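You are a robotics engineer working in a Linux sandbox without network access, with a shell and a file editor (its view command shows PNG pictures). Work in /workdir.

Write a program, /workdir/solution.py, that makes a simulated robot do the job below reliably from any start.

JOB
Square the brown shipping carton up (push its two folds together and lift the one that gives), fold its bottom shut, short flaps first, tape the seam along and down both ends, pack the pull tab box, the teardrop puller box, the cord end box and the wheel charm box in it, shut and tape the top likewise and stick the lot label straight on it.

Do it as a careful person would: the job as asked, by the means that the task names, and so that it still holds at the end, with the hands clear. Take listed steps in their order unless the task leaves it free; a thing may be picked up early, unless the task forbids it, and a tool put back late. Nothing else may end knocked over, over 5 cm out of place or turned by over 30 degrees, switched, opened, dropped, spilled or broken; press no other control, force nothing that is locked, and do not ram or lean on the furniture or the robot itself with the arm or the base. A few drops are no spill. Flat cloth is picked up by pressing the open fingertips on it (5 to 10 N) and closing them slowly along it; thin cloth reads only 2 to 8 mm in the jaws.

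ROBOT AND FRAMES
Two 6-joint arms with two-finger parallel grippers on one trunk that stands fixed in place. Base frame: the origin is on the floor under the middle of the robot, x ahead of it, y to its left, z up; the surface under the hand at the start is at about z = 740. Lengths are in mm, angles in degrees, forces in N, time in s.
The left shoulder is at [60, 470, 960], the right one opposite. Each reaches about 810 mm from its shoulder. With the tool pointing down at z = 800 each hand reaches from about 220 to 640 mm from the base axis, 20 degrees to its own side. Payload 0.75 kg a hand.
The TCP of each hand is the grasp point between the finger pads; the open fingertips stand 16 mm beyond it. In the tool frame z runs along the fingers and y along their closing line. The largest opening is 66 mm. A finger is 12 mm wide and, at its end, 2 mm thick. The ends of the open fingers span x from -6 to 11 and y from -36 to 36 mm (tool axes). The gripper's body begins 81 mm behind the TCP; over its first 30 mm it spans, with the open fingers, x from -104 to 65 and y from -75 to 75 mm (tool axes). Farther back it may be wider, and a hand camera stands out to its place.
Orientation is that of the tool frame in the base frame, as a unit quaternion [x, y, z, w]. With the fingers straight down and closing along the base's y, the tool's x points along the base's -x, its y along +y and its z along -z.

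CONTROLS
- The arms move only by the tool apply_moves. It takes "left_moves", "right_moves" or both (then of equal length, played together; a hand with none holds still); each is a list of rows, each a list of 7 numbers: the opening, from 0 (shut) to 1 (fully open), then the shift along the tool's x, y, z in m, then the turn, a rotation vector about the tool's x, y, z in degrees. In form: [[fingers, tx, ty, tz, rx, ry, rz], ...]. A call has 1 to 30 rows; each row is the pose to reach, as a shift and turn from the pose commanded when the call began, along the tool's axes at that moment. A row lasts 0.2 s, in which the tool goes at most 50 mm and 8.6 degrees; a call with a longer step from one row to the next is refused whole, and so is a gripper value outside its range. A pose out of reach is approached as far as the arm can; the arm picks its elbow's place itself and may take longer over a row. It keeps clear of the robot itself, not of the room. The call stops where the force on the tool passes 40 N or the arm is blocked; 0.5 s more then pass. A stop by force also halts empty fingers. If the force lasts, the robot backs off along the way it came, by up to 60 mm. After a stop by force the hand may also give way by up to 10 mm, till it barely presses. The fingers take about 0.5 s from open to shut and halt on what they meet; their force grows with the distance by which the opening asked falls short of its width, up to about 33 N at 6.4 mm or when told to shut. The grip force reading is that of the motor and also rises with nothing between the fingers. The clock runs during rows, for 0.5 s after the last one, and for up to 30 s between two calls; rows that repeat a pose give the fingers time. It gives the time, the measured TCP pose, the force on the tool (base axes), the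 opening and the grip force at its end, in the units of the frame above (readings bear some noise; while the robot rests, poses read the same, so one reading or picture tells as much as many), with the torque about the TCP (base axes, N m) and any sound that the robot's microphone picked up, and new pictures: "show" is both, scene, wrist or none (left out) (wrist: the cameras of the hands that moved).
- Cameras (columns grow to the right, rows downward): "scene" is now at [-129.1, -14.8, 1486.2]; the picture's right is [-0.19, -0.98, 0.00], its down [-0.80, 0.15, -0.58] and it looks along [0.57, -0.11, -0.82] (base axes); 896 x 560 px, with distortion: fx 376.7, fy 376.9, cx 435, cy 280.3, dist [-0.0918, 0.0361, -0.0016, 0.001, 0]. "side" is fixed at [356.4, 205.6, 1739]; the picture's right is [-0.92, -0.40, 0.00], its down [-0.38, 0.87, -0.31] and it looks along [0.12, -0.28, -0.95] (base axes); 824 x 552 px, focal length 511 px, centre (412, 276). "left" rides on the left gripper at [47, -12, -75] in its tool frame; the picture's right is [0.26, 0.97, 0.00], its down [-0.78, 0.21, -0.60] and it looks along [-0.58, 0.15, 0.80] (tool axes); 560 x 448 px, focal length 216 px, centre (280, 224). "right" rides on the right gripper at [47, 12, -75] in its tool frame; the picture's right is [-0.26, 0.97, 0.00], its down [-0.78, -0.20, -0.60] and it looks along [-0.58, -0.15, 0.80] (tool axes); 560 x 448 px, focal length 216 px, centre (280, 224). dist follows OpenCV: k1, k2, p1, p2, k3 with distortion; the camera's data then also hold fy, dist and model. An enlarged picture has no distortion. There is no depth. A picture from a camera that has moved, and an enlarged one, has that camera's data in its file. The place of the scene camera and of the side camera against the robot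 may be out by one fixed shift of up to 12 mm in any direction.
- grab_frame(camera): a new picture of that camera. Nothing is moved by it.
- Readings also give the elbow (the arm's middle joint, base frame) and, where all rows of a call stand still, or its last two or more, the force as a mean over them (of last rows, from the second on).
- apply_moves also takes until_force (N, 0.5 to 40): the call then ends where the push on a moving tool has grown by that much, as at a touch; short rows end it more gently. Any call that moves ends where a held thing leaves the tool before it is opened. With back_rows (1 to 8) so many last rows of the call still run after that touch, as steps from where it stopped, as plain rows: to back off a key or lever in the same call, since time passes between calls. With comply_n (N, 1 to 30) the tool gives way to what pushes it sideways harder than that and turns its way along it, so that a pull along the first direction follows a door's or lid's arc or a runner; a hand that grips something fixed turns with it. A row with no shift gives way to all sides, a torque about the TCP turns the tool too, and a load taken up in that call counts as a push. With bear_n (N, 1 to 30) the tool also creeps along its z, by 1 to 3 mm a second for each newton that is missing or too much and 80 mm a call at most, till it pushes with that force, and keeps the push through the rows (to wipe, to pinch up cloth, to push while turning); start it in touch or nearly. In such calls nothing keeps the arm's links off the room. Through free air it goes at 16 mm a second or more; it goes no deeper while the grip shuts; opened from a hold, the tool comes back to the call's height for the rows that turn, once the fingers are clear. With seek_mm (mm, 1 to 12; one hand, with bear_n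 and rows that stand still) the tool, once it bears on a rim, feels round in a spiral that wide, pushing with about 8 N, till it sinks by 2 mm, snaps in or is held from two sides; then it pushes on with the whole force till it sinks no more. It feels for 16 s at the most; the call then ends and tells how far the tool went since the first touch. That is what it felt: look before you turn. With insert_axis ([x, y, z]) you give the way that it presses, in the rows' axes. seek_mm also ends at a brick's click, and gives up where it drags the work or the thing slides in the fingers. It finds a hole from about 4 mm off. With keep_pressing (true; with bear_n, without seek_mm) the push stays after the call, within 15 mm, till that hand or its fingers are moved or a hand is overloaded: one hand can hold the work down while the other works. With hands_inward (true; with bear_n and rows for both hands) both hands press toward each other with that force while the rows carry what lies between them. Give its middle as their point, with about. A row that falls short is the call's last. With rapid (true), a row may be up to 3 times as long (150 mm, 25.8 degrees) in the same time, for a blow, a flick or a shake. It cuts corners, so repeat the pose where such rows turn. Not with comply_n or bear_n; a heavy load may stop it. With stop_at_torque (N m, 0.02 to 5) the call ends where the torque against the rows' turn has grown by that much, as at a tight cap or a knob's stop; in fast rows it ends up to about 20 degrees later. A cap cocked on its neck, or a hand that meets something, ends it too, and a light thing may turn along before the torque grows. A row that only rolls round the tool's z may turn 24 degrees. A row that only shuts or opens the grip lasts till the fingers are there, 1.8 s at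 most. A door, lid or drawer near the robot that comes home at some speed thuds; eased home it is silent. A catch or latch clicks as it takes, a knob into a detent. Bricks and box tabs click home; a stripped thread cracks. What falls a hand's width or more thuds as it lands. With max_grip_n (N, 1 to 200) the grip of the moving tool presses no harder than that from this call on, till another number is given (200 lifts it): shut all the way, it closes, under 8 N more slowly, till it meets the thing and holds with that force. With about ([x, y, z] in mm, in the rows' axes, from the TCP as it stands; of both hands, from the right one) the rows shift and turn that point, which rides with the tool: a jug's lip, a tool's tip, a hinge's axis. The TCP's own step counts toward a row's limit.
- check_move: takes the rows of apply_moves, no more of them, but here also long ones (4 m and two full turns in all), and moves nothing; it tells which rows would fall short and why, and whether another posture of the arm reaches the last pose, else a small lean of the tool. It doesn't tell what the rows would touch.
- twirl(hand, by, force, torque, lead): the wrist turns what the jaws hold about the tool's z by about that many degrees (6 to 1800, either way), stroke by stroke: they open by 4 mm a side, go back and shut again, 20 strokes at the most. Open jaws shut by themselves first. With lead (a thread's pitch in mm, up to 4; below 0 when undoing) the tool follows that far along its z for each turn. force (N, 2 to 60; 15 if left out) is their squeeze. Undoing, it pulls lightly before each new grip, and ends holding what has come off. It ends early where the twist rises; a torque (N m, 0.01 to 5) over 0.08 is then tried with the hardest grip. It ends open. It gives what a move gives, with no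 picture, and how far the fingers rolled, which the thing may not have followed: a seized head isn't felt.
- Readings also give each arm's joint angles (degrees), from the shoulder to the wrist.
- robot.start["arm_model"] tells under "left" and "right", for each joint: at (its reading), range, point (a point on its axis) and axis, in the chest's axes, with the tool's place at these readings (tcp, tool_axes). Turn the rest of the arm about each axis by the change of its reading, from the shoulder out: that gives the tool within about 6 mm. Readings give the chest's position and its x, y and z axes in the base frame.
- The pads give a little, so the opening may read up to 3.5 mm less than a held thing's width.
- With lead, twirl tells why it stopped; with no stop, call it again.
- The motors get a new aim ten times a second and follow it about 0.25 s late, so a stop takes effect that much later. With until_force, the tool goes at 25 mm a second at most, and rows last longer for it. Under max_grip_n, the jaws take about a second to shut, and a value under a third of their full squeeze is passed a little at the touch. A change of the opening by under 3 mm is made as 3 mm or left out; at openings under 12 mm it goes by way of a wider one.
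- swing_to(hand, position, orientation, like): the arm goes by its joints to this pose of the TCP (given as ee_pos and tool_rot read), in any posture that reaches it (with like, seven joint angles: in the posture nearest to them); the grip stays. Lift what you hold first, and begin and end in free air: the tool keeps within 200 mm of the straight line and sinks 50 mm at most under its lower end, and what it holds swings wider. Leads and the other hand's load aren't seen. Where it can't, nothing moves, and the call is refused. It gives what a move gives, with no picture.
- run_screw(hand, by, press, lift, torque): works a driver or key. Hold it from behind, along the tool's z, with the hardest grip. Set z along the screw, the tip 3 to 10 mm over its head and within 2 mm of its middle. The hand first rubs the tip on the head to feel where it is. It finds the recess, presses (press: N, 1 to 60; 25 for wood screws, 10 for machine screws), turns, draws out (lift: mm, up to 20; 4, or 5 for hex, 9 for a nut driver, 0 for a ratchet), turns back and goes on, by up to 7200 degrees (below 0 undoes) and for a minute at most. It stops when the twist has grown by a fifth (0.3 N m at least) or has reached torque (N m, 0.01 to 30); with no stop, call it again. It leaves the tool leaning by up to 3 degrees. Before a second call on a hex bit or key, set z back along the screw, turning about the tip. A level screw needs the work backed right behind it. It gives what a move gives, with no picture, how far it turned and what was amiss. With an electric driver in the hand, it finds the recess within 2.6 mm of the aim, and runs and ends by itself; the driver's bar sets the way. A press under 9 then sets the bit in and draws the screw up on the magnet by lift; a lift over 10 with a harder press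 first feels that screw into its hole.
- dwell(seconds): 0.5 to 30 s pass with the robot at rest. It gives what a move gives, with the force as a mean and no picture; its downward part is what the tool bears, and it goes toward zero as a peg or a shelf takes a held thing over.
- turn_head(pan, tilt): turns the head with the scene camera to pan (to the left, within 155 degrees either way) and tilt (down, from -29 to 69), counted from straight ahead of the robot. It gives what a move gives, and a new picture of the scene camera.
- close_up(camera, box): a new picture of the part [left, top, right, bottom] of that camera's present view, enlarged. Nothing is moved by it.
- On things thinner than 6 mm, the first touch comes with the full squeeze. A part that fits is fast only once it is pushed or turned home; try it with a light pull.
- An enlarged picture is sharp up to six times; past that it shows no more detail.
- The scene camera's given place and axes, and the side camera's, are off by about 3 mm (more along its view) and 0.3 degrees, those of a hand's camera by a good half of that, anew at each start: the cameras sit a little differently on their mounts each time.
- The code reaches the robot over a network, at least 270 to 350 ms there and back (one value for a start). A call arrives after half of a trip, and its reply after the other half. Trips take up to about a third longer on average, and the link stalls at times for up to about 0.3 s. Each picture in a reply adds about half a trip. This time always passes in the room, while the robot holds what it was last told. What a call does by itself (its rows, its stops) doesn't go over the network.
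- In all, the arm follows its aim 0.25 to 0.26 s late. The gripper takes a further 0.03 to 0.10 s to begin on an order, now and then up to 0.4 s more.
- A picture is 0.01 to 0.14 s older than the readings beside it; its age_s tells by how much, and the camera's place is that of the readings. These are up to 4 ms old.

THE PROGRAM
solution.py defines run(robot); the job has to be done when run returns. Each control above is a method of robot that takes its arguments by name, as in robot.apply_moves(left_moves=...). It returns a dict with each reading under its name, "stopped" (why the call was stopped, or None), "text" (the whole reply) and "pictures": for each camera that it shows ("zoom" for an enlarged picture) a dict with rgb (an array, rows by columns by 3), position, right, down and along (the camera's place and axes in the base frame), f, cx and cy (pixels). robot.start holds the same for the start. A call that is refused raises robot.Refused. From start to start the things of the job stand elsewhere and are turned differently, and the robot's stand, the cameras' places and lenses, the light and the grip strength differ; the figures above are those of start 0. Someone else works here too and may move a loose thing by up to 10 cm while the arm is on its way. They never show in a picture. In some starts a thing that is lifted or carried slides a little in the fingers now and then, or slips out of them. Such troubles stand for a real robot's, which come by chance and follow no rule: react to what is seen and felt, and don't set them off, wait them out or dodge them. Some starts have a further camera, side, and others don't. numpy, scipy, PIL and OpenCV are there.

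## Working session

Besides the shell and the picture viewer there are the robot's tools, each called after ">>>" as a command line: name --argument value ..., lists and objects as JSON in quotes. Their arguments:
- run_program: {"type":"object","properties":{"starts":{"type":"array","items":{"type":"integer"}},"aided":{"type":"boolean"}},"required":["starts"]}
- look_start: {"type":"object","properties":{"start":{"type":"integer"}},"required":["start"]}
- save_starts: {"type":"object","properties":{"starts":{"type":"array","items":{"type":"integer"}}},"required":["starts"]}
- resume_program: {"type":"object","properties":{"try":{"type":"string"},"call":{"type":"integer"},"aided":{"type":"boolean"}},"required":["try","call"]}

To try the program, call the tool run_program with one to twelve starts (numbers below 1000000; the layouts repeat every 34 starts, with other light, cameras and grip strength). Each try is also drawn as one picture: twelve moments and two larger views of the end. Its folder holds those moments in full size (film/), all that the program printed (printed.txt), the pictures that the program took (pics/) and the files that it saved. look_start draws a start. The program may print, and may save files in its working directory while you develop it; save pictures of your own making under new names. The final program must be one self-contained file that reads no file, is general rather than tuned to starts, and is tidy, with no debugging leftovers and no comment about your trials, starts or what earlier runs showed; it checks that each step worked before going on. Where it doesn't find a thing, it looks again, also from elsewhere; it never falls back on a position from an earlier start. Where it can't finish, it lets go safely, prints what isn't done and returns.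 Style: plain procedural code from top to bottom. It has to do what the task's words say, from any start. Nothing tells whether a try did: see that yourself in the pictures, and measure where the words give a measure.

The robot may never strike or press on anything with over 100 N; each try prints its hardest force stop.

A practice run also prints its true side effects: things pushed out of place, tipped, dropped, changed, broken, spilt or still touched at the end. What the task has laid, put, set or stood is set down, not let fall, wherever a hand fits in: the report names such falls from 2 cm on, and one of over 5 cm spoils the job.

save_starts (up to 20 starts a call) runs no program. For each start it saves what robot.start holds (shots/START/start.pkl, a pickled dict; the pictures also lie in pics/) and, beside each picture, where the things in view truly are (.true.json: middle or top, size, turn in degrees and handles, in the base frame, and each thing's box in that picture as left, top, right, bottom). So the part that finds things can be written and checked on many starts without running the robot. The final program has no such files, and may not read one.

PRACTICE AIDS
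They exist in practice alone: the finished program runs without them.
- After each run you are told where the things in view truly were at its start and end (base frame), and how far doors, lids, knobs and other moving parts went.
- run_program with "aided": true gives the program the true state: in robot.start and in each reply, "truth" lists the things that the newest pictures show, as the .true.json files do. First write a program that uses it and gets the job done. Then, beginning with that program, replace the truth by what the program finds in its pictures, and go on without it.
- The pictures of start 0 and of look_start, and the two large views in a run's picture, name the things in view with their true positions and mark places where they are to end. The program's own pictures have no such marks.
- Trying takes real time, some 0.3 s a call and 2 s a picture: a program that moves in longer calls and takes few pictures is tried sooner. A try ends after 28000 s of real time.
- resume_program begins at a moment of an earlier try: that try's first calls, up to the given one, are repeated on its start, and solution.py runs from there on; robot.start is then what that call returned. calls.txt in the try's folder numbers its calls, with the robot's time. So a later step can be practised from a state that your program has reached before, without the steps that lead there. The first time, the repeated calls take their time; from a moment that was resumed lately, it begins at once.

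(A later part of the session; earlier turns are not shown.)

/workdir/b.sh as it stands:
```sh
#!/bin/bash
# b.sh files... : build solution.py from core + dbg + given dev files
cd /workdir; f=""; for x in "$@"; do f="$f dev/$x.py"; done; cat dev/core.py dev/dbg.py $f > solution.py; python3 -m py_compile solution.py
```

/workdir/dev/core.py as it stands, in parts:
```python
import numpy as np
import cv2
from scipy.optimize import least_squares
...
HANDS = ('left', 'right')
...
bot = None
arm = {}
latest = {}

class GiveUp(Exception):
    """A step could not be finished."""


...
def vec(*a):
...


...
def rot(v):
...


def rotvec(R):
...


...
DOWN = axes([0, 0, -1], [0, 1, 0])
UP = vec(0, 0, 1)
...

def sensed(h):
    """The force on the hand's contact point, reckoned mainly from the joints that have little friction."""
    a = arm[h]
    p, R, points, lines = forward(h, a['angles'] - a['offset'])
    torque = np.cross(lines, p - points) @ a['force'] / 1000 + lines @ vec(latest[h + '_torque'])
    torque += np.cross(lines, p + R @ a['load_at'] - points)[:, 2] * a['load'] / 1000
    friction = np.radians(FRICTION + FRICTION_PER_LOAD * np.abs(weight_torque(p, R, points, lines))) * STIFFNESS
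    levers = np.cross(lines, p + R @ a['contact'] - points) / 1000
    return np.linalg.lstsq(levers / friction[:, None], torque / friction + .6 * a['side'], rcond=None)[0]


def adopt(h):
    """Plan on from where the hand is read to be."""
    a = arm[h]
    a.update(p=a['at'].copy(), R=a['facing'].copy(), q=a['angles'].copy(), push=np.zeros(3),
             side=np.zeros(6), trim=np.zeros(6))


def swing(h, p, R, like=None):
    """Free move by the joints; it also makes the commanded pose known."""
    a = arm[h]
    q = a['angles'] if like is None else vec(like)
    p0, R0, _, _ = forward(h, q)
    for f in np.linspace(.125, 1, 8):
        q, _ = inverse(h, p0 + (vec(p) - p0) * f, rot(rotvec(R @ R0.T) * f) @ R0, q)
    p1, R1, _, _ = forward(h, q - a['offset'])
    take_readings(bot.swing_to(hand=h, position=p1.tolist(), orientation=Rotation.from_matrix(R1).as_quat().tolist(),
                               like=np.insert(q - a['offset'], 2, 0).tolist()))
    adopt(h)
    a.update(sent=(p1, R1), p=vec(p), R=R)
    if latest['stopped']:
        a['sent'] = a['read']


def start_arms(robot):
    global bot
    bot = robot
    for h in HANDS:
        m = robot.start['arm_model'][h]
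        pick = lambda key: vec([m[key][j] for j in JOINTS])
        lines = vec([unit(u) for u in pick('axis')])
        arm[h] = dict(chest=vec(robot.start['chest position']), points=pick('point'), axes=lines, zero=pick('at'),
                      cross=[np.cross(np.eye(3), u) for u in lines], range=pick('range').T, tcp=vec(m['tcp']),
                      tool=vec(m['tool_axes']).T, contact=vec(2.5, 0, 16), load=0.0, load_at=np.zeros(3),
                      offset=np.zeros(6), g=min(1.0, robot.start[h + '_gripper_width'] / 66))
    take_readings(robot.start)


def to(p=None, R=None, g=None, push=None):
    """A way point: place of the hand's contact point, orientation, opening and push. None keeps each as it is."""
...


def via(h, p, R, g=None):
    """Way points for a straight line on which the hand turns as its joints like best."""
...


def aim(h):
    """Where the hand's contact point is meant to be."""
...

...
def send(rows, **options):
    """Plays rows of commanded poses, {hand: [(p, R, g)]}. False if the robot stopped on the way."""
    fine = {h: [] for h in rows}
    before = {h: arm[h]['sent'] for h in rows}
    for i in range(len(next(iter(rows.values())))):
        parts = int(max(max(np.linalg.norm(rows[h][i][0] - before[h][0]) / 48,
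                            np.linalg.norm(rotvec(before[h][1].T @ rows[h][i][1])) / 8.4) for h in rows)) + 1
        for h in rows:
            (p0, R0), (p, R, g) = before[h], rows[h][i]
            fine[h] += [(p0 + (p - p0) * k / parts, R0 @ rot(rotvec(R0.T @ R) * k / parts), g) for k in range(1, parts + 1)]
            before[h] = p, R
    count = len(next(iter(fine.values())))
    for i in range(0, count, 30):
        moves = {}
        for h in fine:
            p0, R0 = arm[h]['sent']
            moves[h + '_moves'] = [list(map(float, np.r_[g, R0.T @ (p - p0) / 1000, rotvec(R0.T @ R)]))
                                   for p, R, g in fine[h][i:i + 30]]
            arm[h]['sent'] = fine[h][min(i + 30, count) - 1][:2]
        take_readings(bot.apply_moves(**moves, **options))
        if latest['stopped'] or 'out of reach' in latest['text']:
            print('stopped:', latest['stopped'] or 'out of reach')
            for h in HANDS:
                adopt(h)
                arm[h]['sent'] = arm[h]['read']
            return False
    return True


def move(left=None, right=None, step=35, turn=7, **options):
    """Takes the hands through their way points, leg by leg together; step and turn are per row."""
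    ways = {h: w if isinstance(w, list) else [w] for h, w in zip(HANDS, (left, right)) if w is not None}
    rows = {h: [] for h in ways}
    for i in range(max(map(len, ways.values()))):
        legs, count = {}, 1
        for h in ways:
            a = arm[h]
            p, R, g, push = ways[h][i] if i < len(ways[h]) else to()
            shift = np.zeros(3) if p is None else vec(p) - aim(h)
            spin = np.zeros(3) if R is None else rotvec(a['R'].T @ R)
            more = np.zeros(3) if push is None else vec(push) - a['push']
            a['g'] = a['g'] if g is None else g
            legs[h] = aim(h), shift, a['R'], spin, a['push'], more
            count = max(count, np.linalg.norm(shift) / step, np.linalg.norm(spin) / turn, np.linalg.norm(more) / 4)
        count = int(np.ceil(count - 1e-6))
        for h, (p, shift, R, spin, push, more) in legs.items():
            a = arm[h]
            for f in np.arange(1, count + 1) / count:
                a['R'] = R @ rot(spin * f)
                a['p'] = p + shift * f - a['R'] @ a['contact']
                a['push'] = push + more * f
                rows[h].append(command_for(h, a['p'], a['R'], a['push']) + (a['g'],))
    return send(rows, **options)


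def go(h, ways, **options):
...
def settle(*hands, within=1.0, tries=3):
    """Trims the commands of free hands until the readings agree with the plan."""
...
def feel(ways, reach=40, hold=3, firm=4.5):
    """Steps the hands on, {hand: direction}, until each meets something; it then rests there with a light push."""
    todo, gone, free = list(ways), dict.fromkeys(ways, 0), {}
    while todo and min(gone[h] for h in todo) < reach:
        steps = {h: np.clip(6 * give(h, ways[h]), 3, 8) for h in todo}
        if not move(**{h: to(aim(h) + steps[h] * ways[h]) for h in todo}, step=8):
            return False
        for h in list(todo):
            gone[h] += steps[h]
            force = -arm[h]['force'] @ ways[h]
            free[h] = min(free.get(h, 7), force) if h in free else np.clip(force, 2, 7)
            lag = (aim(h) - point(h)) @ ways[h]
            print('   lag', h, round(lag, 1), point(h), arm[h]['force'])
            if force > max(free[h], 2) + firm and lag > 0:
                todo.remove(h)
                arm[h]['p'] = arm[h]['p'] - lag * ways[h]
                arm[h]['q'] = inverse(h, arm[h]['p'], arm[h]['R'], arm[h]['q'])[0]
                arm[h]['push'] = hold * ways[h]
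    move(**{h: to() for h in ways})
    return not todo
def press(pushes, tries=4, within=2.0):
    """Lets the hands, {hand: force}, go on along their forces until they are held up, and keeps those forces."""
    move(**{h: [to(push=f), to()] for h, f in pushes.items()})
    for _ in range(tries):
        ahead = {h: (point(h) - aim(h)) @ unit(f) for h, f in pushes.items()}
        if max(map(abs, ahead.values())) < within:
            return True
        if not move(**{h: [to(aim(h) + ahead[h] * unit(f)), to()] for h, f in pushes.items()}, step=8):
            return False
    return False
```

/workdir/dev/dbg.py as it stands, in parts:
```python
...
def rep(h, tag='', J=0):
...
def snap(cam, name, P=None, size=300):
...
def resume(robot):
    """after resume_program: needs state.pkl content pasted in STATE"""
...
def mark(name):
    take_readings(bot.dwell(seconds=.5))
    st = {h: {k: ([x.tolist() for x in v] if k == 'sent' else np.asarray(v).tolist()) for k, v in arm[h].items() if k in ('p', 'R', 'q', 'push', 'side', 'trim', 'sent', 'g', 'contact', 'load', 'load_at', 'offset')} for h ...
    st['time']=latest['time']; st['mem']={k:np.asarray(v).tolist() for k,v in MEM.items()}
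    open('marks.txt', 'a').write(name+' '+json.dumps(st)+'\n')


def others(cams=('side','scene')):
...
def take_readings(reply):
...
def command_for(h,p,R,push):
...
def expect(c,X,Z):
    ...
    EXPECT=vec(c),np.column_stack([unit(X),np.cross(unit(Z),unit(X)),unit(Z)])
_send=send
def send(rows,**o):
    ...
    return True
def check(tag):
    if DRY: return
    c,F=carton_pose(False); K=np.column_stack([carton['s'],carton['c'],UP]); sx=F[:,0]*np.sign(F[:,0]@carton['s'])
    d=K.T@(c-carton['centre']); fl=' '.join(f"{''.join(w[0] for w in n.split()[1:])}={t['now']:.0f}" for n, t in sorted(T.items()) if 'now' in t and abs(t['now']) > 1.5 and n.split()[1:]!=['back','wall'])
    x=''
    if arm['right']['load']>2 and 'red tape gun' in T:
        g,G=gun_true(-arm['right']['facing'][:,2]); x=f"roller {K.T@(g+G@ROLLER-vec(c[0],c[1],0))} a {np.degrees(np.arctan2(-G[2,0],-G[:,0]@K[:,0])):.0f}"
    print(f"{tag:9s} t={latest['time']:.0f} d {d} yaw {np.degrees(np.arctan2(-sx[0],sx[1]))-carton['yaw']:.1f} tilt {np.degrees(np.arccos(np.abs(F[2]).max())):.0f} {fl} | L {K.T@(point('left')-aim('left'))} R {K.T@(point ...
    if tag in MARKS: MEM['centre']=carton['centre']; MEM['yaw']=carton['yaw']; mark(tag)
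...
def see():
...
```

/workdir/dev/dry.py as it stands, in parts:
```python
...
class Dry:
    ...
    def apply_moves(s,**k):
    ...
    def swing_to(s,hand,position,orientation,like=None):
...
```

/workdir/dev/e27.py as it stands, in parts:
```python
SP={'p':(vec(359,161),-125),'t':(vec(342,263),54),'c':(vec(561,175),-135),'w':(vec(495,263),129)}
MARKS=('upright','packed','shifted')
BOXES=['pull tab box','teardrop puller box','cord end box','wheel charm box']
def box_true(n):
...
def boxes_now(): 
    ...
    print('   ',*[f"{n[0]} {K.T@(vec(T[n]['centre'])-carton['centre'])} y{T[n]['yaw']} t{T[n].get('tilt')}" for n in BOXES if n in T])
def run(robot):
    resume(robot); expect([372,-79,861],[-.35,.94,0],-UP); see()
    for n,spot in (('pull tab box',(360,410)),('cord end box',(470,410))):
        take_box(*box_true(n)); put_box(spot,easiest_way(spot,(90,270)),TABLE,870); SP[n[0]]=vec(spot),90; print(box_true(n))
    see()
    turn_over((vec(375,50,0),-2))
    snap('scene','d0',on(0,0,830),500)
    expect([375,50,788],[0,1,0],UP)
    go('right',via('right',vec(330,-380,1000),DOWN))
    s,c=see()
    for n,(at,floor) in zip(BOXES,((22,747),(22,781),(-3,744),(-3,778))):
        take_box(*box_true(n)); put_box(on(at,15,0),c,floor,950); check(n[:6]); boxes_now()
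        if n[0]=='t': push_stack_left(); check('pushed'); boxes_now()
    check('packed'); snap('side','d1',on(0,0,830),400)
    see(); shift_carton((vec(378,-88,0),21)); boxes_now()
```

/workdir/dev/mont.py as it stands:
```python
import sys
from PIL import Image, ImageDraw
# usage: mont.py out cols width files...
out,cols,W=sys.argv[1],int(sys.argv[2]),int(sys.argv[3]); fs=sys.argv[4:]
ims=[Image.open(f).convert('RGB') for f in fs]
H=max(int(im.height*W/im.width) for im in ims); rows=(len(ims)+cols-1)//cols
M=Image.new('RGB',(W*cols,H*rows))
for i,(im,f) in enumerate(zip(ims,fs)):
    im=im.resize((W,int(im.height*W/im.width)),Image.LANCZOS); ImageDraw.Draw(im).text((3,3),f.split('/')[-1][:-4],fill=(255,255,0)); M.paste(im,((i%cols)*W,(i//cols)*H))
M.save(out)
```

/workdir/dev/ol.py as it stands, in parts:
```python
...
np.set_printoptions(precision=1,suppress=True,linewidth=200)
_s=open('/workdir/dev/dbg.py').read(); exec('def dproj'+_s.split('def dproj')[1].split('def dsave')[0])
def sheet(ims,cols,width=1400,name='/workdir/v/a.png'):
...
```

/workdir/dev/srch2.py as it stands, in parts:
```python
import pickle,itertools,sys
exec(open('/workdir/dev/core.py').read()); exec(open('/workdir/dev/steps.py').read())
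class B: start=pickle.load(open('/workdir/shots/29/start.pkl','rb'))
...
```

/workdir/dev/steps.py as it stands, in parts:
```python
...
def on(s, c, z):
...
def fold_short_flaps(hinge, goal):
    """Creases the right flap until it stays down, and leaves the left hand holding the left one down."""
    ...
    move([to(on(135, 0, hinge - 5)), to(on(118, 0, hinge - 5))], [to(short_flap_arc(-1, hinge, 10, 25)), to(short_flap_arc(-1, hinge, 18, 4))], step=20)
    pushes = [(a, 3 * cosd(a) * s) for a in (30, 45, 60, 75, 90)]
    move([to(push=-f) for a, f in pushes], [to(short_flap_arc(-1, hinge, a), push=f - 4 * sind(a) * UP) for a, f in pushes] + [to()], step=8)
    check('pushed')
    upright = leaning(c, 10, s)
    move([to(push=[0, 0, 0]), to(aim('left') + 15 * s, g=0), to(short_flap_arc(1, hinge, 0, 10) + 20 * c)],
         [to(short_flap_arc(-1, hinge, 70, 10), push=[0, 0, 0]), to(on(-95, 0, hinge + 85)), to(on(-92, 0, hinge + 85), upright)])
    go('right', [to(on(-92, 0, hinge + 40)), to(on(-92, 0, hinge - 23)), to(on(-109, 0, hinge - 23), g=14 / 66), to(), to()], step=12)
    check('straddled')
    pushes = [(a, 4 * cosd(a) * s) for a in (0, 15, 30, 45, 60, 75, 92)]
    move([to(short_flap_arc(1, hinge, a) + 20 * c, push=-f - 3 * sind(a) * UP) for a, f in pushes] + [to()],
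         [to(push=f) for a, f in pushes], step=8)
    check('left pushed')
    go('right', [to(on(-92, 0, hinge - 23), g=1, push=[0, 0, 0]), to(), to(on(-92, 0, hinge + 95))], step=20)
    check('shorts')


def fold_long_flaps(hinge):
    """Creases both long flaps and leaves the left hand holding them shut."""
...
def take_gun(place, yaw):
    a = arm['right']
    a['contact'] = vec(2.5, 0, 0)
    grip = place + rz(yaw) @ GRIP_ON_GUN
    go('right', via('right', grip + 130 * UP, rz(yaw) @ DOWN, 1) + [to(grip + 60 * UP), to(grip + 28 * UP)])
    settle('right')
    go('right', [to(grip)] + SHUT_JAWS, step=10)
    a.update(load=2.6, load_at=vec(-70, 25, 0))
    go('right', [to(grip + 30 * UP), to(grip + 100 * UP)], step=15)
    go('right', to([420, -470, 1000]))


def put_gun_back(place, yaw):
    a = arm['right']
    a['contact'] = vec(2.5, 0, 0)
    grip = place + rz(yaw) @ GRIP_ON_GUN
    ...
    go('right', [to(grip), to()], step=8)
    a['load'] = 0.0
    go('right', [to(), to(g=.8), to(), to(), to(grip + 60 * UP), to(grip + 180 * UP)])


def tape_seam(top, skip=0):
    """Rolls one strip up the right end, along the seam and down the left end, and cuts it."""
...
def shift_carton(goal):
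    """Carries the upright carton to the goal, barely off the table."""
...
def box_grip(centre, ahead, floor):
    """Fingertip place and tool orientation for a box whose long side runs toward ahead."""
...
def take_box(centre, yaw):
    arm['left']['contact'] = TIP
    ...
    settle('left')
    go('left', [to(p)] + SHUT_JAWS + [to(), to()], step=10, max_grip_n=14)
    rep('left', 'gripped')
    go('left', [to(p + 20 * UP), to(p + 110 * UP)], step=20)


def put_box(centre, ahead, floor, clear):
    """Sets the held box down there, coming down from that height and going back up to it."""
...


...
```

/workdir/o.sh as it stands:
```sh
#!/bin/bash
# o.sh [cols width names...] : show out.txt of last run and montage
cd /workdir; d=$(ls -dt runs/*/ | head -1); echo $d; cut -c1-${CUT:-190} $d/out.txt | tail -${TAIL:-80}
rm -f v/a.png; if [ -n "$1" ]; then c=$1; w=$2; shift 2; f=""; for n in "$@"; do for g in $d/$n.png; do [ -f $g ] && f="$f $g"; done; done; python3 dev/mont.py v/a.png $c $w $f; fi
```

```bash
cd /workdir
python3 - <<'E'
s=open('dev/steps.py').read()
s=s[:s.index("def put_box(")]
s+='''def put_box(centre, ahead, floor, clear, tilt=0):
    """Sets the held box down there, from that height; tilted, it lands on its right edge and rocks flat."""
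    p, R = box_grip(centre, ahead, floor)
    edge, Q = vec(centre[0], centre[1], floor) - 26 * np.cross(UP, ahead), rot(ahead * tilt)
    p, R = edge + Q @ (p - edge), Q @ R
    above = vec(p[0], p[1], clear)
    go('left', to(vec(*aim('left')[:2], max(clear, aim('left')[2]))))
    go('left', via('left', above, R))
    settle('left')
    go('left', [to(p + 18 * UP)], step=15)
    go('left', [to(p + UP), to()], step=5)
    rep('left', 'set')
    go('left', [to(p + 2 * UP, g=.92), to(), to(), to(p + 25 * Q @ UP), to(above + 9 * (Q @ UP - UP))], step=20)
'''
open('dev/steps.py','w').write(s)
s=open('dev/e27.py').read()
s=s[:s.index('def run')].replace("MARKS=('upright','packed','shifted')","MARKS=('packed','shifted','shorts','shut','taped')").replace("'p':(vec(359,161),-125)","'p':(vec(360,410),90)").replace("(vec(561,175),-135)","(vec(470,410),90)")+'''def run(robot):
    resume(robot); expect([375,50,788],[0,1,0],UP)
    go('right',via('right',vec(330,-380,1000),DOWN))
    s,c=see()
    for n,(at,floor,tilt) in zip(BOXES,((70,748,22),(0,744,0),(70,782,22),(0,778,0))):
        take_box(*box_true(n)); put_box(on(at,15,0),c,floor,955,tilt); check(n[:6]); boxes_now()
    check('packed'); snap('side','d1',on(0,0,830),400)
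    see(); goal=vec(378,-88,0),21; shift_carton(goal); boxes_now()
    expect([378,-88,788],[-.358,.934,0],UP); see()
    fold_short_flaps(830,goal); boxes_now()
    fold_long_flaps(834)
    take_gun(vec(512,-495,769),7)
    see()
    tape_seam(836)
    put_gun_back(vec(507,-491,769),7)
    snap('side','d0',on(0,0,836),400); others(); mark('back')
'''
open('dev/e29.py','w').write(s)
E
./r.sh 056 upright steps e29; python3 dev/dry.py | cut -c1-130
```

```text
L [302, 139] r [ 429. -221.  791.] [  39.   11.  143. -166.   69.   -9.] j3 margin 6
dry done056_start29 ['269 465.6 s dwell']
```

>>> resume_program --try "056_start29" --call 269 --aided true

```text
start 29: the program crashed; ended at 679 s after 120 calls; force stops 0; side effects: lot carton left top is still touched; lot carton back top is still touched; lot carton right top is still touched; picture: runs/057_start29/film.png
truly, at the start (base frame, mm): pull tab box middle [355.0, 142.0, 757.0], turned -127.0 degrees; brown shipping carton inside top [474.0, -34.0, 818.0], turned -92.0 degrees; teardrop puller box middle [342.0, 263.0, 757.0], turned 54.0 degrees; cord end box middle [557.0, 146.0, 757.0], turned -133.0 degrees; wheel charm box middle [495.0, 263.0, 757.0], turned 129.0 degrees; lot label middle [654.0, 215.0, 815.0], turned -90.0 degrees; brown shipping carton left bottom flap middle [435.0, 2.0, 748.0], turned to 0.0 degrees (shut 90.0, open 0.0); brown shipping carton front bottom flap middle [430.0, -33.0, 742.0], turned to 0.0 degrees (shut 90.0, open 0.0); brown shipping carton back bottom flap middle [425.0, -182.0, 751.0], turned to 0.0 degrees (shut 90.0, open 0.0); brown shipping carton right bottom flap middle [428.0, -218.0, 744.0], turned to -0.0 degrees (shut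 90.0, open 0.0); brown shipping carton left wall middle [515.0, 0.0, 748.0], turned to 2.0 degrees (shut 90.0, open 0.0); brown shipping carton back wall middle [509.0, -185.0, 751.0], turned to 178.0 degrees (shut 90.0, open 0.0); brown shipping carton left top flap middle [595.0, -3.0, 748.0], turned to 0.0 degrees (shut 90.0, open 0.0); label feeder middle [680.0, 215.0, 777.0], turned -90.0 degrees; brown shipping carton front top flap middle [597.0, -38.0, 742.0], turned to 0.0 degrees (shut 90.0, open 0.0)
truly, at the end (base frame, mm): brown shipping carton middle [449.0, -56.0, 787.0], turned -71.0 degrees; pull tab box middle [372.0, -17.0, 764.0], turned 22.0 degrees; brown shipping carton inside top [377.0, -82.0, 748.0], turned -71.0 degrees; teardrop puller box middle [395.0, -79.0, 760.0], turned -159.0 degrees; cord end box middle [369.0, -14.0, 798.0], turned -160.0 degrees; wheel charm box middle [391.0, -79.0, 794.0], turned -160.0 degrees; lot label middle [654.0, 215.0, 815.0], turned -90.0 degrees; brown shipping carton left top flap middle [354.0, -14.0, 828.0], turned to 91.2 degrees (shut 90.0, open 0.0); brown shipping carton right top flap middle [409.0, -175.0, 794.0], turned to 155.8 degrees (shut 90.0, open 0.0); brown shipping carton right wall middle [415.0, -190.0, 787.0], turned to 88.1 degrees (shut 90.0, open 0.0); brown shipping carton left wall middle [340.0, 21.0, 787.0], turned to 88.1 degrees (shut 90.0, open 0.0); brown shipping carton right bottom flap middle [401.0, -154.0, 745.0], turned to 89.7 degrees (shut 90.0, open 0.0); brown shipping carton front top flap middle [449.0, -56.0, 871.0], turned to -0.3 degrees (shut 90.0, open 0.0); brown shipping carton left bottom flap middle [354.0, -14.0, 745.0], turned to 89.7 degrees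 (shut 90.0, open 0.0); brown shipping carton back top flap middle [304.0, -113.0, 871.0], turned to -2.3 degrees (shut 90.0, open 0.0); brown shipping carton front bottom flap middle [413.0, -69.0, 742.0], turned to 90.0 degrees (shut 90.0, open 0.0)
truly, parts that move: brown shipping carton left bottom flap turns from 90 (shut) to 0 (open) degrees: 0 at the start, 0 to 90 on the way, 89.7 at the end; brown shipping carton front bottom flap turns from 90 (shut) to 0 (open) degrees: 0 at the start, 0 to 90.3 on the way, 90 at the end; brown shipping carton back bottom flap turns from 90 (shut) to 0 (open) degrees: 0 at the start, 0 to 90.3 on the way, 90 at the end; brown shipping carton right bottom flap turns from 90 (shut) to 0 (open) degrees: -0 at the start, -0 to 90.2 on the way, 89.7 at the end; brown shipping carton left wall turns from 90 (shut) to 0 (open) degrees: 2 at the start, 2 to 88.1 on the way, 88.1 at the end; brown shipping carton back wall turns from 90 (shut) to 0 (open) degrees: 178 at the start, 91.9 to 178 on the way, 91.9 at the end; brown shipping carton left top flap turns from 90 (shut) to 0 (open) degrees: 0 at the start, -0.9 to 91.2 on the way, 91.2 at the end; brown shipping carton front top flap turns from 90 (shut) to 0 (open) degrees: 0 at the start, -1 to 1 on the way, -0.3 at the end
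Traceback (most recent call last):
  File "solution.py", line 768, in run
    fold_short_flaps(830,goal); boxes_now()
    ~~~~~~~~~~~~~~~~^^^^^^^^^^
  File "solution.py", line 535, in fold_short_flaps
    move([to(short_flap_arc(1, hinge, a) + 20 * c, push=-f - 3 * sind(a) * UP) for a, f in pushes] + [to()],
    ~~~~^^^^^^^^^^^^^^^^^^^^^^^^^^^^^^^^^^^^^^^^^^^^^^^^^^^^^^^^^^^^^^^^^^^^^^^^^^^^^^^^^^^^^^^^^^^^^^^^^^^^
  File "solution.py", line 274, in move
    return send(rows, **options)
  File "solution.py", line 454, in send
    raise GiveUp('stopped')
<run_path>.GiveUp: stopped
```

```bash
cd /workdir; CUT=220 ./o.sh 2 700 d1 d0 | sed 's/[a-z]bf=90 //g; s/[lr]w=88 //g' | grep -v gripped
```

```text
runs/057_start29/
set t=500 l aim [407.8 109.6 777.3] err [ 1.8 -2.4  9.4] rot [-1.3 -1.7  1. ] F [-5.2  8.3  9.4] w 51.9
pull t    t=503 d [  0.    0.  787.3] yaw 0.0 tilt 0 | L [0.3 0.8 4.3] R [-0.8 -0.4 -1.8] 
    p [ 62.5  18.1 764. ] y-1.0 t0 t [210.8 -42.8 757. ] y54.0 t0 c [364.6  78.2 757. ] y90.0 t0 w [217.9 110.  757. ] y129.0 t0
set t=533 l aim [405.  49. 765.] err [ 3.  -1.6  6.9] rot [-0.3 -0.8 -0. ] F [-3.1  4.3  9.4] w 51.9
teardr    t=537 d [  0.2  -0.5 787.2] yaw -0.3 tilt 0 | L [-0.5  0.3  0.1] R [-0.6 -0.6 -1.2] 
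    p [ 64.5  18.  764. ] y-2.0 t0 t [ -1.6  17.  761. ] y178.0 t0 c [364.6  78.2 757. ] y90.0 t0 w [217.9 110.  757. ] y129.0 t0
set t=570 l aim [407.8 109.6 811.3] err [-0.1 -1.   2.4] rot [-0.1 -0.2 -0.4] F [ 1.5 -3.6  5.7] w 51.1
cord e    t=573 d [  0.    0.  787.3] yaw 0.0 tilt 0 | L [-1.2  0.2  2.6] R [-0.8 -0.6 -1. ] 
    p [ 64.5  18.  764. ] y-2.0 t0 t [ -1.6  17.  761. ] y178.0 t0 c [ 64.4  16.  798. ] y176.0 t0 w [217.9 110.  757. ] y129.0 t0
set t=602 l aim [405.  49. 799.] err [-0.2  1.   1.6] rot [-0.2 -0.2  0. ] F [ 1.1 -1.1  3.4] w 51.9
wheel     t=605 d [  0.1  -0.5 787.3] yaw -0.2 tilt 0 | L [0.7 0.5 4.2] R [-0.8 -0.6 -0.9] 
    p [ 64.5  18.  764. ] y-2.0 t0 t [ -1.6  17.  761. ] y178.0 t0 c [ 69.4  15.7 798. ] y176.0 t0 w [  0.2  13.9 795. ] y177.0 t0
packed    t=605 d [  0.1  -0.5 787.3] yaw -0.2 tilt 0 | L [0.7 0.5 4.2] R [-0.8 -0.6 -0.9] 
clasped   t=621 d [  0.4   1.3 787.4] yaw -0.8 tilt 0 | L [-0.1  3.9 -0.2] R [ 2.1  1.2 -1.2] 
down      t=628 d [  0.6   1.1 787.3] yaw -0.8 tilt 0 rtf=2 | L [-0.   5.8  7.9] R [1.6 3.7 5.7] 
shifted   t=633 d [ -0.8   1.5 787.2] yaw -1.0 tilt 0 | L [ 0.9 -0.8  1.4] R [-0.9  0.6 -1. ] 
    p [ 64.   20.3 764. ] y21.0 t0 t [ -3.1  19.2 760. ] y-159.0 t0 c [ 68.2  17.6 798. ] y-161.0 t0 w [ -0.7  15.8 794. ] y-160.0 t0
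creased   t=650 d [ -1.    1.4 787.1] yaw -0.9 tilt 0 rtf=15 | L [ 2.5 -1.2  1.1] R [-0.8  1.4  1.3] 
pushed    t=665 d [ -0.8   1.5 787.2] yaw -1.0 tilt 0 rtf=102 | L [ 1.  -0.   0.1] R [-2.2 -5.5 -6.4] 
straddled t=674 d [  3.8   1.1 787.2] yaw -0.8 tilt 0 btf=-2 rtf=148 | L [-0.2  1.1  2.9] R [8.  2.  5.7] 
   >> stopped in row 15 (right hand): the held thing left the tool; the commanded pose is now the measured one
stopped: stopped in row 15 (right hand): the held thing left the tool; the commanded pose is now the measured one
abort t=679 l aim [374.4 -22.2 837.6] err [0. 0. 0.] rot [0. 0. 0.] F [ 3.3 -6.1  2.7] w 0.0 J [ 55.2  35.3  82.9  10.9  34.8 -21.8]
abort t=679 r aim [ 417.1 -184.9  812.9] err [0. 0. 0.] rot [ 0. -0. -0.] F [1.1 1.5 1.8] w 14.6 J [ 39.9  25.  102.3  -4.3  42.1  21.8]
```

```bash
cd /workdir
python3 - <<'E'
s=open('dev/steps.py').read()
s=s.replace("""    check('straddled')
""","""    check('straddled')
    go('right', [to(g=.5), to(on(-88, 0, hinge - 20), g=.8)], step=8)
""").replace("go('right', [to(on(-92, 0, hinge - 23), g=1, push=[0, 0, 0]), to(), to(on(-92, 0, hinge + 95))], step=20)","go('right', [to(on(-92, 0, hinge - 20), g=1, push=[0, 0, 0]), to(), to(on(-92, 0, hinge + 95))], step=20)")
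open('dev/steps.py','w').write(s)
s=open('dev/e29.py').read()
a=s.index("    resume(robot)"); b=s.index("    expect([378,-88,788]")
s=s[:a]+"    resume(robot); goal=vec(378,-88,0),21\n"+s[b:]
open('dev/e30.py','w').write(s.replace("'packed','shifted',",""))
E
./r.sh 057 shifted steps e30; python3 dev/dry.py | cut -c1-130
```

```text
L [297, 140] r [ 429. -221.  791.] [  39.   11.  143. -166.   69.   -9.] j3 margin 6
dry done057_start29 ['369 634.7 s dwell']
```

>>> resume_program --try "057_start29" --call 369 --aided true

```text
start 29: the program crashed; ended at 673 s after 15 calls; force stops 0; side effects: lot carton right is still touched; lot carton back top is still touched; lot carton right top is still touched; picture: runs/058_start29/film.png
truly, at the start (base frame, mm): pull tab box middle [355.0, 142.0, 757.0], turned -127.0 degrees; brown shipping carton inside top [474.0, -34.0, 818.0], turned -92.0 degrees; teardrop puller box middle [342.0, 263.0, 757.0], turned 54.0 degrees; cord end box middle [557.0, 146.0, 757.0], turned -133.0 degrees; wheel charm box middle [495.0, 263.0, 757.0], turned 129.0 degrees; lot label middle [654.0, 215.0, 815.0], turned -90.0 degrees; brown shipping carton left bottom flap middle [435.0, 2.0, 748.0], turned to 0.0 degrees (shut 90.0, open 0.0); brown shipping carton front bottom flap middle [430.0, -33.0, 742.0], turned to 0.0 degrees (shut 90.0, open 0.0); brown shipping carton back bottom flap middle [425.0, -182.0, 751.0], turned to 0.0 degrees (shut 90.0, open 0.0); brown shipping carton right bottom flap middle [428.0, -218.0, 744.0], turned to -0.0 degrees (shut 90.0, open 0.0); brown shipping carton left wall middle [515.0, 0.0, 748.0], turned to 2.0 degrees (shut 90.0, open 0.0); brown shipping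 carton back wall middle [509.0, -185.0, 751.0], turned to 178.0 degrees (shut 90.0, open 0.0); brown shipping carton left top flap middle [595.0, -3.0, 748.0], turned to 0.0 degrees (shut 90.0, open 0.0); label feeder middle [680.0, 215.0, 777.0], turned -90.0 degrees; brown shipping carton front top flap middle [597.0, -38.0, 742.0], turned to 0.0 degrees (shut 90.0, open 0.0)
truly, at the end (base frame, mm): brown shipping carton middle [449.0, -54.0, 787.0], turned -70.0 degrees; pull tab box middle [372.0, -16.0, 764.0], turned 22.0 degrees; brown shipping carton inside top [377.0, -80.0, 748.0], turned -70.0 degrees; teardrop puller box middle [395.0, -79.0, 760.0], turned -159.0 degrees; cord end box middle [367.0, -13.0, 798.0], turned -161.0 degrees; wheel charm box middle [393.0, -78.0, 794.0], turned -160.0 degrees; lot label middle [654.0, 215.0, 815.0], turned -90.0 degrees; brown shipping carton right top flap middle [408.0, -168.0, 798.0], turned to 145.7 degrees (shut 90.0, open 0.0); brown shipping carton right wall middle [416.0, -188.0, 787.0], turned to 88.1 degrees (shut 90.0, open 0.0); brown shipping carton left top flap middle [340.0, 22.0, 867.0], turned to 1.3 degrees (shut 90.0, open 0.0); brown shipping carton right bottom flap middle [402.0, -152.0, 745.0], turned to 89.7 degrees (shut 90.0, open 0.0); brown shipping carton left wall middle [340.0, 23.0, 787.0], turned to 88.1 degrees (shut 90.0, open 0.0); brown shipping carton back wall middle [307.0, -111.0, 787.0], turned to 91.9 degrees (shut 90.0, open 0.0); brown shipping carton back top flap middle [305.0, -111.0, 871.0], turned to -2.5 degrees (shut 90.0, open 0.0); brown shipping carton front top flap middle [450.0, -54.0, 871.0], turned to -0.4 degrees (shut 90.0, open 0.0); brown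 shipping carton back bottom flap middle [342.0, -98.0, 742.0], turned to 90.0 degrees (shut 90.0, open 0.0)
truly, parts that move: brown shipping carton left bottom flap turns from 90 (shut) to 0 (open) degrees: 0 at the start, 0 to 89.9 on the way, 89.7 at the end; brown shipping carton front bottom flap turns from 90 (shut) to 0 (open) degrees: 0 at the start, 0 to 90.2 on the way, 90 at the end; brown shipping carton back bottom flap turns from 90 (shut) to 0 (open) degrees: 0 at the start, 0 to 90.1 on the way, 90 at the end; brown shipping carton right bottom flap turns from 90 (shut) to 0 (open) degrees: -0 at the start, -0 to 89.9 on the way, 89.7 at the end; brown shipping carton left wall turns from 90 (shut) to 0 (open) degrees: 2 at the start, 2 to 88.1 on the way, 88.1 at the end; brown shipping carton back wall turns from 90 (shut) to 0 (open) degrees: 178 at the start, 91.9 to 178 on the way, 91.9 at the end; brown shipping carton left top flap turns from 90 (shut) to 0 (open) degrees: 0 at the start, -1 to 1.5 on the way, 1.3 at the end; brown shipping carton front top flap turns from 90 (shut) to 0 (open) degrees: 0 at the start, -1 to 0.9 on the way, -0.4 at the end
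Traceback (most recent call last):
  File "solution.py", line 763, in run
    fold_short_flaps(830,goal); boxes_now()
    ~~~~~~~~~~~~~~~~^^^^^^^^^^
  File "solution.py", line 532, in fold_short_flaps
    go('right', [to(on(-92, 0, hinge + 40)), to(on(-92, 0, hinge - 23)), to(on(-109, 0, hinge - 23), g=14 / 66), to(), to()], step=12)
    ~~^^^^^^^^^^^^^^^^^^^^^^^^^^^^^^^^^^^^^^^^^^^^^^^^^^^^^^^^^^^^^^^^^^^^^^^^^^^^^^^^^^^^^^^^^^^^^^^^^^^^^^^^^^^^^^^^^^^^^^^^^^^^^^^^
  File "solution.py", line 278, in go
    return move(**{h: ways}, **options)
  File "solution.py", line 274, in move
    return send(rows, **options)
  File "solution.py", line 454, in send
    raise GiveUp('stopped')
<run_path>.GiveUp: stopped
```

```bash
cd /workdir; CUT=220 ./o.sh 1 700 d0 | sed 's/[a-z]bf=90 //g; s/[lr]w=88 //g' | grep -v gripped
```

```text
runs/058_start29/
creased   t=649 d [ -0.8   1.  787.3] yaw -1.2 tilt 0 rtf=15 | L [ 2.4 -1.1  1.1] R [-1.4  1.6  1.7] 
pushed    t=664 d [ -0.8   1.  787.3] yaw -1.2 tilt 0 rtf=101 | L [ 0.9  0.9 -0.8] R [-2.8 -4.6 -5.7] 
   >> stopped in row 14 (right hand): the held thing left the tool; the commanded pose is now the measured one
stopped: stopped in row 14 (right hand): the held thing left the tool; the commanded pose is now the measured one
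abort t=673 l aim [353.2  38.8 894.6] err [0. 0. 0.] rot [0. 0. 0.] F [-1.3  1.8 -0.2] w 0.0 J [ 52.8  19.7  97.4  12.6  36.2 -24.8]
abort t=673 r aim [ 417.9 -180.1  816.2] err [0. 0. 0.] rot [ 0. -0.  0.] F [-0.3 -0.8  0.7] w 14.4 J [ 40.1  24.8 102.   -4.   42.1  21.7]Traceback (most recent call last):
  File "/workdir/dev/mont.py", line 6, in <module>
    H=max(int(im.height*W/im.width) for im in ims); rows=(len(ims)+cols-1)//cols
ValueError: max() iterable argument is empty
```

```bash
cd /workdir; python3 - <<'E'
s=open('dev/core.py').read()
a=s.index("def sensed("); b=s.index("def adopt(")
s=s[:a]+s[b:]
a=s.index("def swing("); b=s.index("def start_arms(")
s=s[:a]+'''def restart(h):
    """Commands the pose where the hand is, so that the commanded pose is known again."""
    a = arm[h]
    adopt(h)
    p, R = command_for(h, a['p'], a['R'], a['push'])
    take_readings(bot.swing_to(hand=h, position=p.tolist(), orientation=Rotation.from_matrix(R).as_quat().tolist(),
                               like=list(map(float, latest[h + '_joint angles']))))
    a['sent'] = a['read'] if latest['stopped'] else (p, R)


'''+s[b:]
a=s.index("    count = len(next(iter(fine.values())))"); b=s.index("def move(")
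s=s[:a]+'''    count = len(next(iter(fine.values())))
    for i in range(0, count, 30):
        moves = {}
        for h in fine:
            p0, R0 = arm[h]['sent']
            moves[h + '_moves'] = [list(map(float, np.r_[g, R0.T @ (p - p0) / 1000, rotvec(R0.T @ R)]))
                                   for p, R, g in fine[h][i:i + 30]]
            arm[h]['sent'] = fine[h][min(i + 30, count) - 1][:2]
        why = take_readings(bot.apply_moves(**moves, **options))['stopped']
        if not why and 'out of reach' not in latest['text']:
            continue
        plans = {h: dict(arm[h]) for h in HANDS}
        for h in HANDS:
            restart(h)
        row = re.search(r'row (\\d+)', why or '')
        if not (row and 'left the tool' in why) or any(arm[h]['holds'] and h + ' hand' in why for h in HANDS):
            raise Trouble(why or 'a pose was out of reach')
        done = i + int(row.group(1)) - 1
        rest = {h: fine[h][done:] if h in fine else [plans[h]['sent'] + (plans[h]['g'],)] * (count - done) for h in HANDS}
        for h in HANDS:
            arm[h].update({key: plans[h][key] for key in ('p', 'R', 'q', 'push', 'side', 'trim')})
        return send(rest, **options)


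'''+s[b:]
s=s.replace('''"""Plays rows of commanded poses, {hand: [(p, R, g)]}. False if the robot stopped on the way."""''','''"""Plays rows of commanded poses, {hand: [(p, R, g)]}. A flap that leaves the jaws does not end them."""''')
s=s.replace("class GiveUp(Exception):\n    \"\"\"A step could not be finished.\"\"\"","class Trouble(Exception):\n    \"\"\"A step did not go as planned.\"\"\"")
s=s.replace("import numpy as np\n","import re\n\nimport numpy as np\n",1)
s=s.replace("offset=np.zeros(6), g=","offset=np.zeros(6), holds=None, g=")
s=s.replace("""        if not move(**{h: to(aim(h) + steps[h] * ways[h]) for h in todo}, step=8):
            return False
""","""        move(**{h: to(aim(h) + steps[h] * ways[h]) for h in todo}, step=8)
""")
s=s[:s.index("def press(")].rstrip()+"\n"
open('dev/core.py','w').write(s)
s=open('dev/dbg.py').read()
a=s.index("_send=send"); b=s.index("def check(")
s=s[:a]+s[b:]
s=s.replace("'load_at', 'offset')}","'load_at', 'offset', 'holds')}")
open('dev/dbg.py','w').write(s)
s=open('dev/steps.py').read()
s=s.replace("GiveUp","Trouble").replace("a.update(load=2.6, load_at=vec(-70, 25, 0))","a.update(holds='tape gun', load=2.6, load_at=vec(-70, 25, 0))").replace("    a['load'] = 0.0\n","    a.update(holds=None, load=0.0)\n")
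s=s.replace("    rep('left', 'gripped')\n","    rep('left', 'gripped')\n    arm['left']['holds'] = 'box'\n").replace("    rep('left', 'set')\n","    rep('left', 'set')\n    arm['left']['holds'] = None\n")
open('dev/steps.py','w').write(s)
E
./r.sh 057 shifted steps e30; python3 dev/dry.py | cut -c1-130
```

```text
L [299, 140] r [ 429. -221.  791.] [  39.   11.  143. -166.   69.   -9.] j3 margin 6
dry done057_start29 ['369 634.7 s dwell']
```

>>> resume_program --try "057_start29" --call 369 --aided true

```text
start 29: the program ran to its end; ended at 838 s after 131 calls; force stops 0; side effects: none; picture: runs/059_start29/film.png
truly, at the start (base frame, mm): pull tab box middle [355.0, 142.0, 757.0], turned -127.0 degrees; brown shipping carton inside top [474.0, -34.0, 818.0], turned -92.0 degrees; teardrop puller box middle [342.0, 263.0, 757.0], turned 54.0 degrees; cord end box middle [557.0, 146.0, 757.0], turned -133.0 degrees; wheel charm box middle [495.0, 263.0, 757.0], turned 129.0 degrees; lot label middle [654.0, 215.0, 815.0], turned -90.0 degrees; brown shipping carton left bottom flap middle [435.0, 2.0, 748.0], turned to 0.0 degrees (shut 90.0, open 0.0); brown shipping carton front bottom flap middle [430.0, -33.0, 742.0], turned to 0.0 degrees (shut 90.0, open 0.0); brown shipping carton back bottom flap middle [425.0, -182.0, 751.0], turned to 0.0 degrees (shut 90.0, open 0.0); brown shipping carton right bottom flap middle [428.0, -218.0, 744.0], turned to -0.0 degrees (shut 90.0, open 0.0); brown shipping carton left wall middle [515.0, 0.0, 748.0], turned to 2.0 degrees (shut 90.0, open 0.0); brown shipping carton back wall middle [509.0, -185.0, 751.0], turned to 178.0 degrees (shut 90.0, open 0.0); brown shipping carton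 left top flap middle [595.0, -3.0, 748.0], turned to 0.0 degrees (shut 90.0, open 0.0); label feeder middle [680.0, 215.0, 777.0], turned -90.0 degrees; brown shipping carton front top flap middle [597.0, -38.0, 742.0], turned to 0.0 degrees (shut 90.0, open 0.0)
truly, at the end (base frame, mm): brown shipping carton middle [449.0, -54.0, 787.0], turned -69.0 degrees; lot label middle [654.0, 215.0, 815.0], turned -90.0 degrees; red tape gun middle [515.0, -496.0, 769.0], turned 8.0 degrees; brown shipping carton left top flap middle [350.0, -12.0, 829.0], turned to 90.0 degrees (shut 90.0, open 0.0); brown shipping carton left wall middle [337.0, 24.0, 787.0], turned to 90.1 degrees (shut 90.0, open 0.0); brown shipping carton front top flap middle [413.0, -67.0, 833.0], turned to 90.3 degrees (shut 90.0, open 0.0); label feeder middle [680.0, 215.0, 777.0], turned -90.0 degrees; brown shipping carton back top flap middle [340.0, -94.0, 833.0], turned to 90.2 degrees (shut 90.0, open 0.0); brown shipping carton right top flap middle [403.0, -150.0, 829.0], turned to 90.0 degrees (shut 90.0, open 0.0); brown shipping carton back wall middle [305.0, -108.0, 787.0], turned to 89.9 degrees (shut 90.0, open 0.0); brown shipping carton right wall middle [416.0, -185.0, 787.0], turned to 90.1 degrees (shut 90.0, open 0.0); brown shipping carton right bottom flap middle [403.0, -150.0, 745.0], turned to 89.7 degrees (shut 90.0, open 0.0)
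truly, parts that move: brown shipping carton left bottom flap turns from 90 (shut) to 0 (open) degrees: 0 at the start, 0 to 89.7 on the way, 89.7 at the end; brown shipping carton front bottom flap turns from 90 (shut) to 0 (open) degrees: 0 at the start, 0 to 90.1 on the way, 90 at the end; brown shipping carton back bottom flap turns from 90 (shut) to 0 (open) degrees: 0 at the start, 0 to 90 on the way, 90 at the end; brown shipping carton right bottom flap turns from 90 (shut) to 0 (open) degrees: -0 at the start, -0 to 89.7 on the way, 89.7 at the end; brown shipping carton left wall turns from 90 (shut) to 0 (open) degrees: 2 at the start, 2 to 90.9 on the way, 90.1 at the end; brown shipping carton back wall turns from 90 (shut) to 0 (open) degrees: 178 at the start, 89.1 to 178 on the way, 89.9 at the end; brown shipping carton left top flap turns from 90 (shut) to 0 (open) degrees: 0 at the start, 0 to 91.9 on the way, 90 at the end; brown shipping carton front top flap turns from 90 (shut) to 0 (open) degrees: 0 at the start, -0.4 to 90.3 on the way, 90.3 at the end
```

```bash
cd /workdir; CUT=220 ./o.sh 1 700 d0 | sed 's/[a-z]bf=90 //g; s/[lr]w=88 //g' | grep -v gripped
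```

```text
runs/059_start29/
creased   t=649 d [ -0.8   0.9 787.3] yaw -1.1 tilt 0 rtf=15 | L [ 2.4 -1.1  1.1] R [-0.9  1.4  1.4] 
pushed    t=664 d [ -1.2   0.8 787.3] yaw -1.1 tilt 0 rtf=101 | L [0.3 0.8 0.3] R [-2.5 -4.9 -6. ] 
straddled t=672 d [  4.6   1.5 787.3] yaw -0.9 tilt 0 btf=-2 rtf=146 | L [-0.5  1.7  2.6] R [8.8 2.4 7.4] 
left pushed t=679 d [  4.6   1.5 787.3] yaw -0.9 tilt 0 btf=-2 ltf=91 rtf=113 | L [-0.6  0.2  2.7] R [6.2 1.9 2.8] 
shorts    t=682 d [  4.4   1.4 787.3] yaw -0.9 tilt 0 ltf=91 rtf=80 | L [0.  0.4 2.5] R [ 0.7 -0.3  1.2] 
    p [ 68.1  20.8 764. ] y22.0 t0 t [  1.4  18.7 760. ] y-159.0 t0 c [ 73.   16.2 798. ] y-160.0 t0 w [  3.   17.2 794. ] y-160.0 t0
near 48   t=696 d [  6.5   4.5 787.2] yaw -0.1 tilt 0 btf=44 ltf=92 lw=91 rtf=85 rw=91 | L [ 1.1 -0.2  1.6] R [3.9 2.9 5.2] 
near      t=703 d [  5.5   2.3 787.2] yaw 0.2 tilt 0 btf=34 ltf=86 lw=91 rtf=84 rw=91 | L [ 2.5 -0.2 -0.6] R [-4.5  2.5 -0.9] 
far       t=719 d [  6.6   1.6 787.2] yaw -0.2 tilt 0 btf=33 ftf=72 ltf=88 lw=90 rtf=89 rw=90 | L [ 3.5 -1.2  0.5] R [-5.8  2.9  2.2] 
out       t=727 d [  6.7   1.6 787. ] yaw -0.3 tilt 0 btf=61 ftf=68 ltf=88 lw=90 rtf=88 rw=90 | L [ 0.  -4.6 -1.4] R [-0.5  1.3 -0.5] 
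shut      t=730 d [  7.    1.1 787. ] yaw -0.4 tilt 0 btf=90 ftf=90 ltf=90 lw=90 rtf=90 rw=90 | L [ 2.8 -6.4  1.8] R [-0.6  1.7  0.9] 
free t=758 r aim [ 426.4 -213.8  791. ] err [-0.8  1.6  1. ] rot [ 0.2 -0.5  0.3] F [-4.5 -4.8  2.8] w 21.7
gun       t=762 d [ -0.2   0.5 787. ] yaw 0.0 tilt 0 btf=90 ftf=90 ltf=90 lw=90 rtf=90 rw=90 | L [ 2.8 -7.7  1.6] R [-1.8  0.2  0.2] roller [-141.5   -4.6  786.6] a 90
   >> heard: rip, snap, rip, snap, rip, rip
wall      t=767 d [ -0.2   0.5 787. ] yaw 0.0 tilt 0 btf=90 ftf=90 ltf=90 lw=90 rtf=90 rw=90 | L [ 2.9 -7.7  1.6] R [ 8.  -0.2  0. ] roller [-125.5   -5.6  825. ] a 87
over      t=772 d [ -0.1   0.5 787. ] yaw 0.0 tilt 0 btf=90 ftf=90 ltf=90 lw=90 rtf=90 rw=90 | L [ 2.9 -7.7  1.6] R [0.2 2.2 2.4] roller [-89.7  -6.4 851.6] a 89
   >> heard: rip
edge      t=776 d [ -0.1   0.5 787. ] yaw 0.0 tilt 0 btf=90 ftf=90 ltf=90 lw=90 rtf=90 rw=90 | L [ 2.9 -7.7  1.6] R [-1.7  3.9  3.3] roller [-87.4  -5.5 845.9] a 90
   >> heard: rip, rip
half      t=785 d [  0.1   0.6 787. ] yaw 0.1 tilt 0 btf=90 ftf=90 ltf=90 lw=90 rtf=90 rw=90 | L [ 3.2 12.   3.7] R [-2.2  4.3  2.8] roller [  2.5  -6.9 846. ] a 92
   >> heard: rip
end       t=791 d [  0.1   0.6 787. ] yaw 0.1 tilt 0 btf=90 ftf=90 ltf=90 lw=90 rtf=90 rw=90 | L [ 3.2 12.   3.8] R [-6.7 -3.1  0.4] roller [ 91.4 -15.9 846.8] a 39
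off       t=796 d [  0.2   0.6 787. ] yaw 0.0 tilt 0 btf=90 ftf=90 ltf=90 lw=90 rtf=90 rw=90 | L [ 3.2 12.   3.8] R [3.8 3.9 6.6] roller [131.9  -8.7 830.1] a 39
   >> heard: snap, rip
edge2     t=799 d [  0.1   0.6 787. ] yaw 0.1 tilt 0 btf=90 ftf=90 ltf=90 lw=90 rtf=90 rw=90 | L [ 3.2 12.   3.8] R [-1.2  3.7  6.3] roller [125.6  -9.5 827.1] a 41
   >> heard: rip
wall2     t=803 d [  0.1   0.6 787. ] yaw 0.1 tilt 0 btf=90 ftf=90 ltf=90 lw=90 rtf=90 rw=90 | L [ 3.3 12.   3.7] R [-4.5  5.6  7.6] roller [127.8  -6.6 780.7] a 43
   >> heard: snap
cut       t=807 d [  0.1   0.6 787. ] yaw 0.1 tilt 0 btf=90 ftf=90 ltf=90 lw=90 rtf=90 rw=90 | L [ 3.3 11.9  3.9] R [-5.1  3.2  2.7] roller [127.3  -8.1 778.6] a 52
taped     t=814 d [  0.1   0.6 787. ] yaw 0.1 tilt 0 btf=90 ftf=90 ltf=90 lw=90 rtf=90 rw=90 | L [2.  1.5 2.4] R [-0.2  6.8  1.4] roller [160.6 -13.9 880. ] a 77
      C {'centre': [449.0, -54.0, 787.0], 'size': [220.0, 91.0, 4.0], 'yaw': -69.0, 'tilt': 90, 'foot_top_z': [742.0, 833.0]}
      red tape gun {'centre': [515.0, -496.0, 769.0], 'size': [307.0, 125.0, 58.0], 'yaw': 8.0, 'tilt': 0, 'foot_top_z': [740.0, 798.0], 'handles': [[424.0, -526.0, 769.0]]}
```

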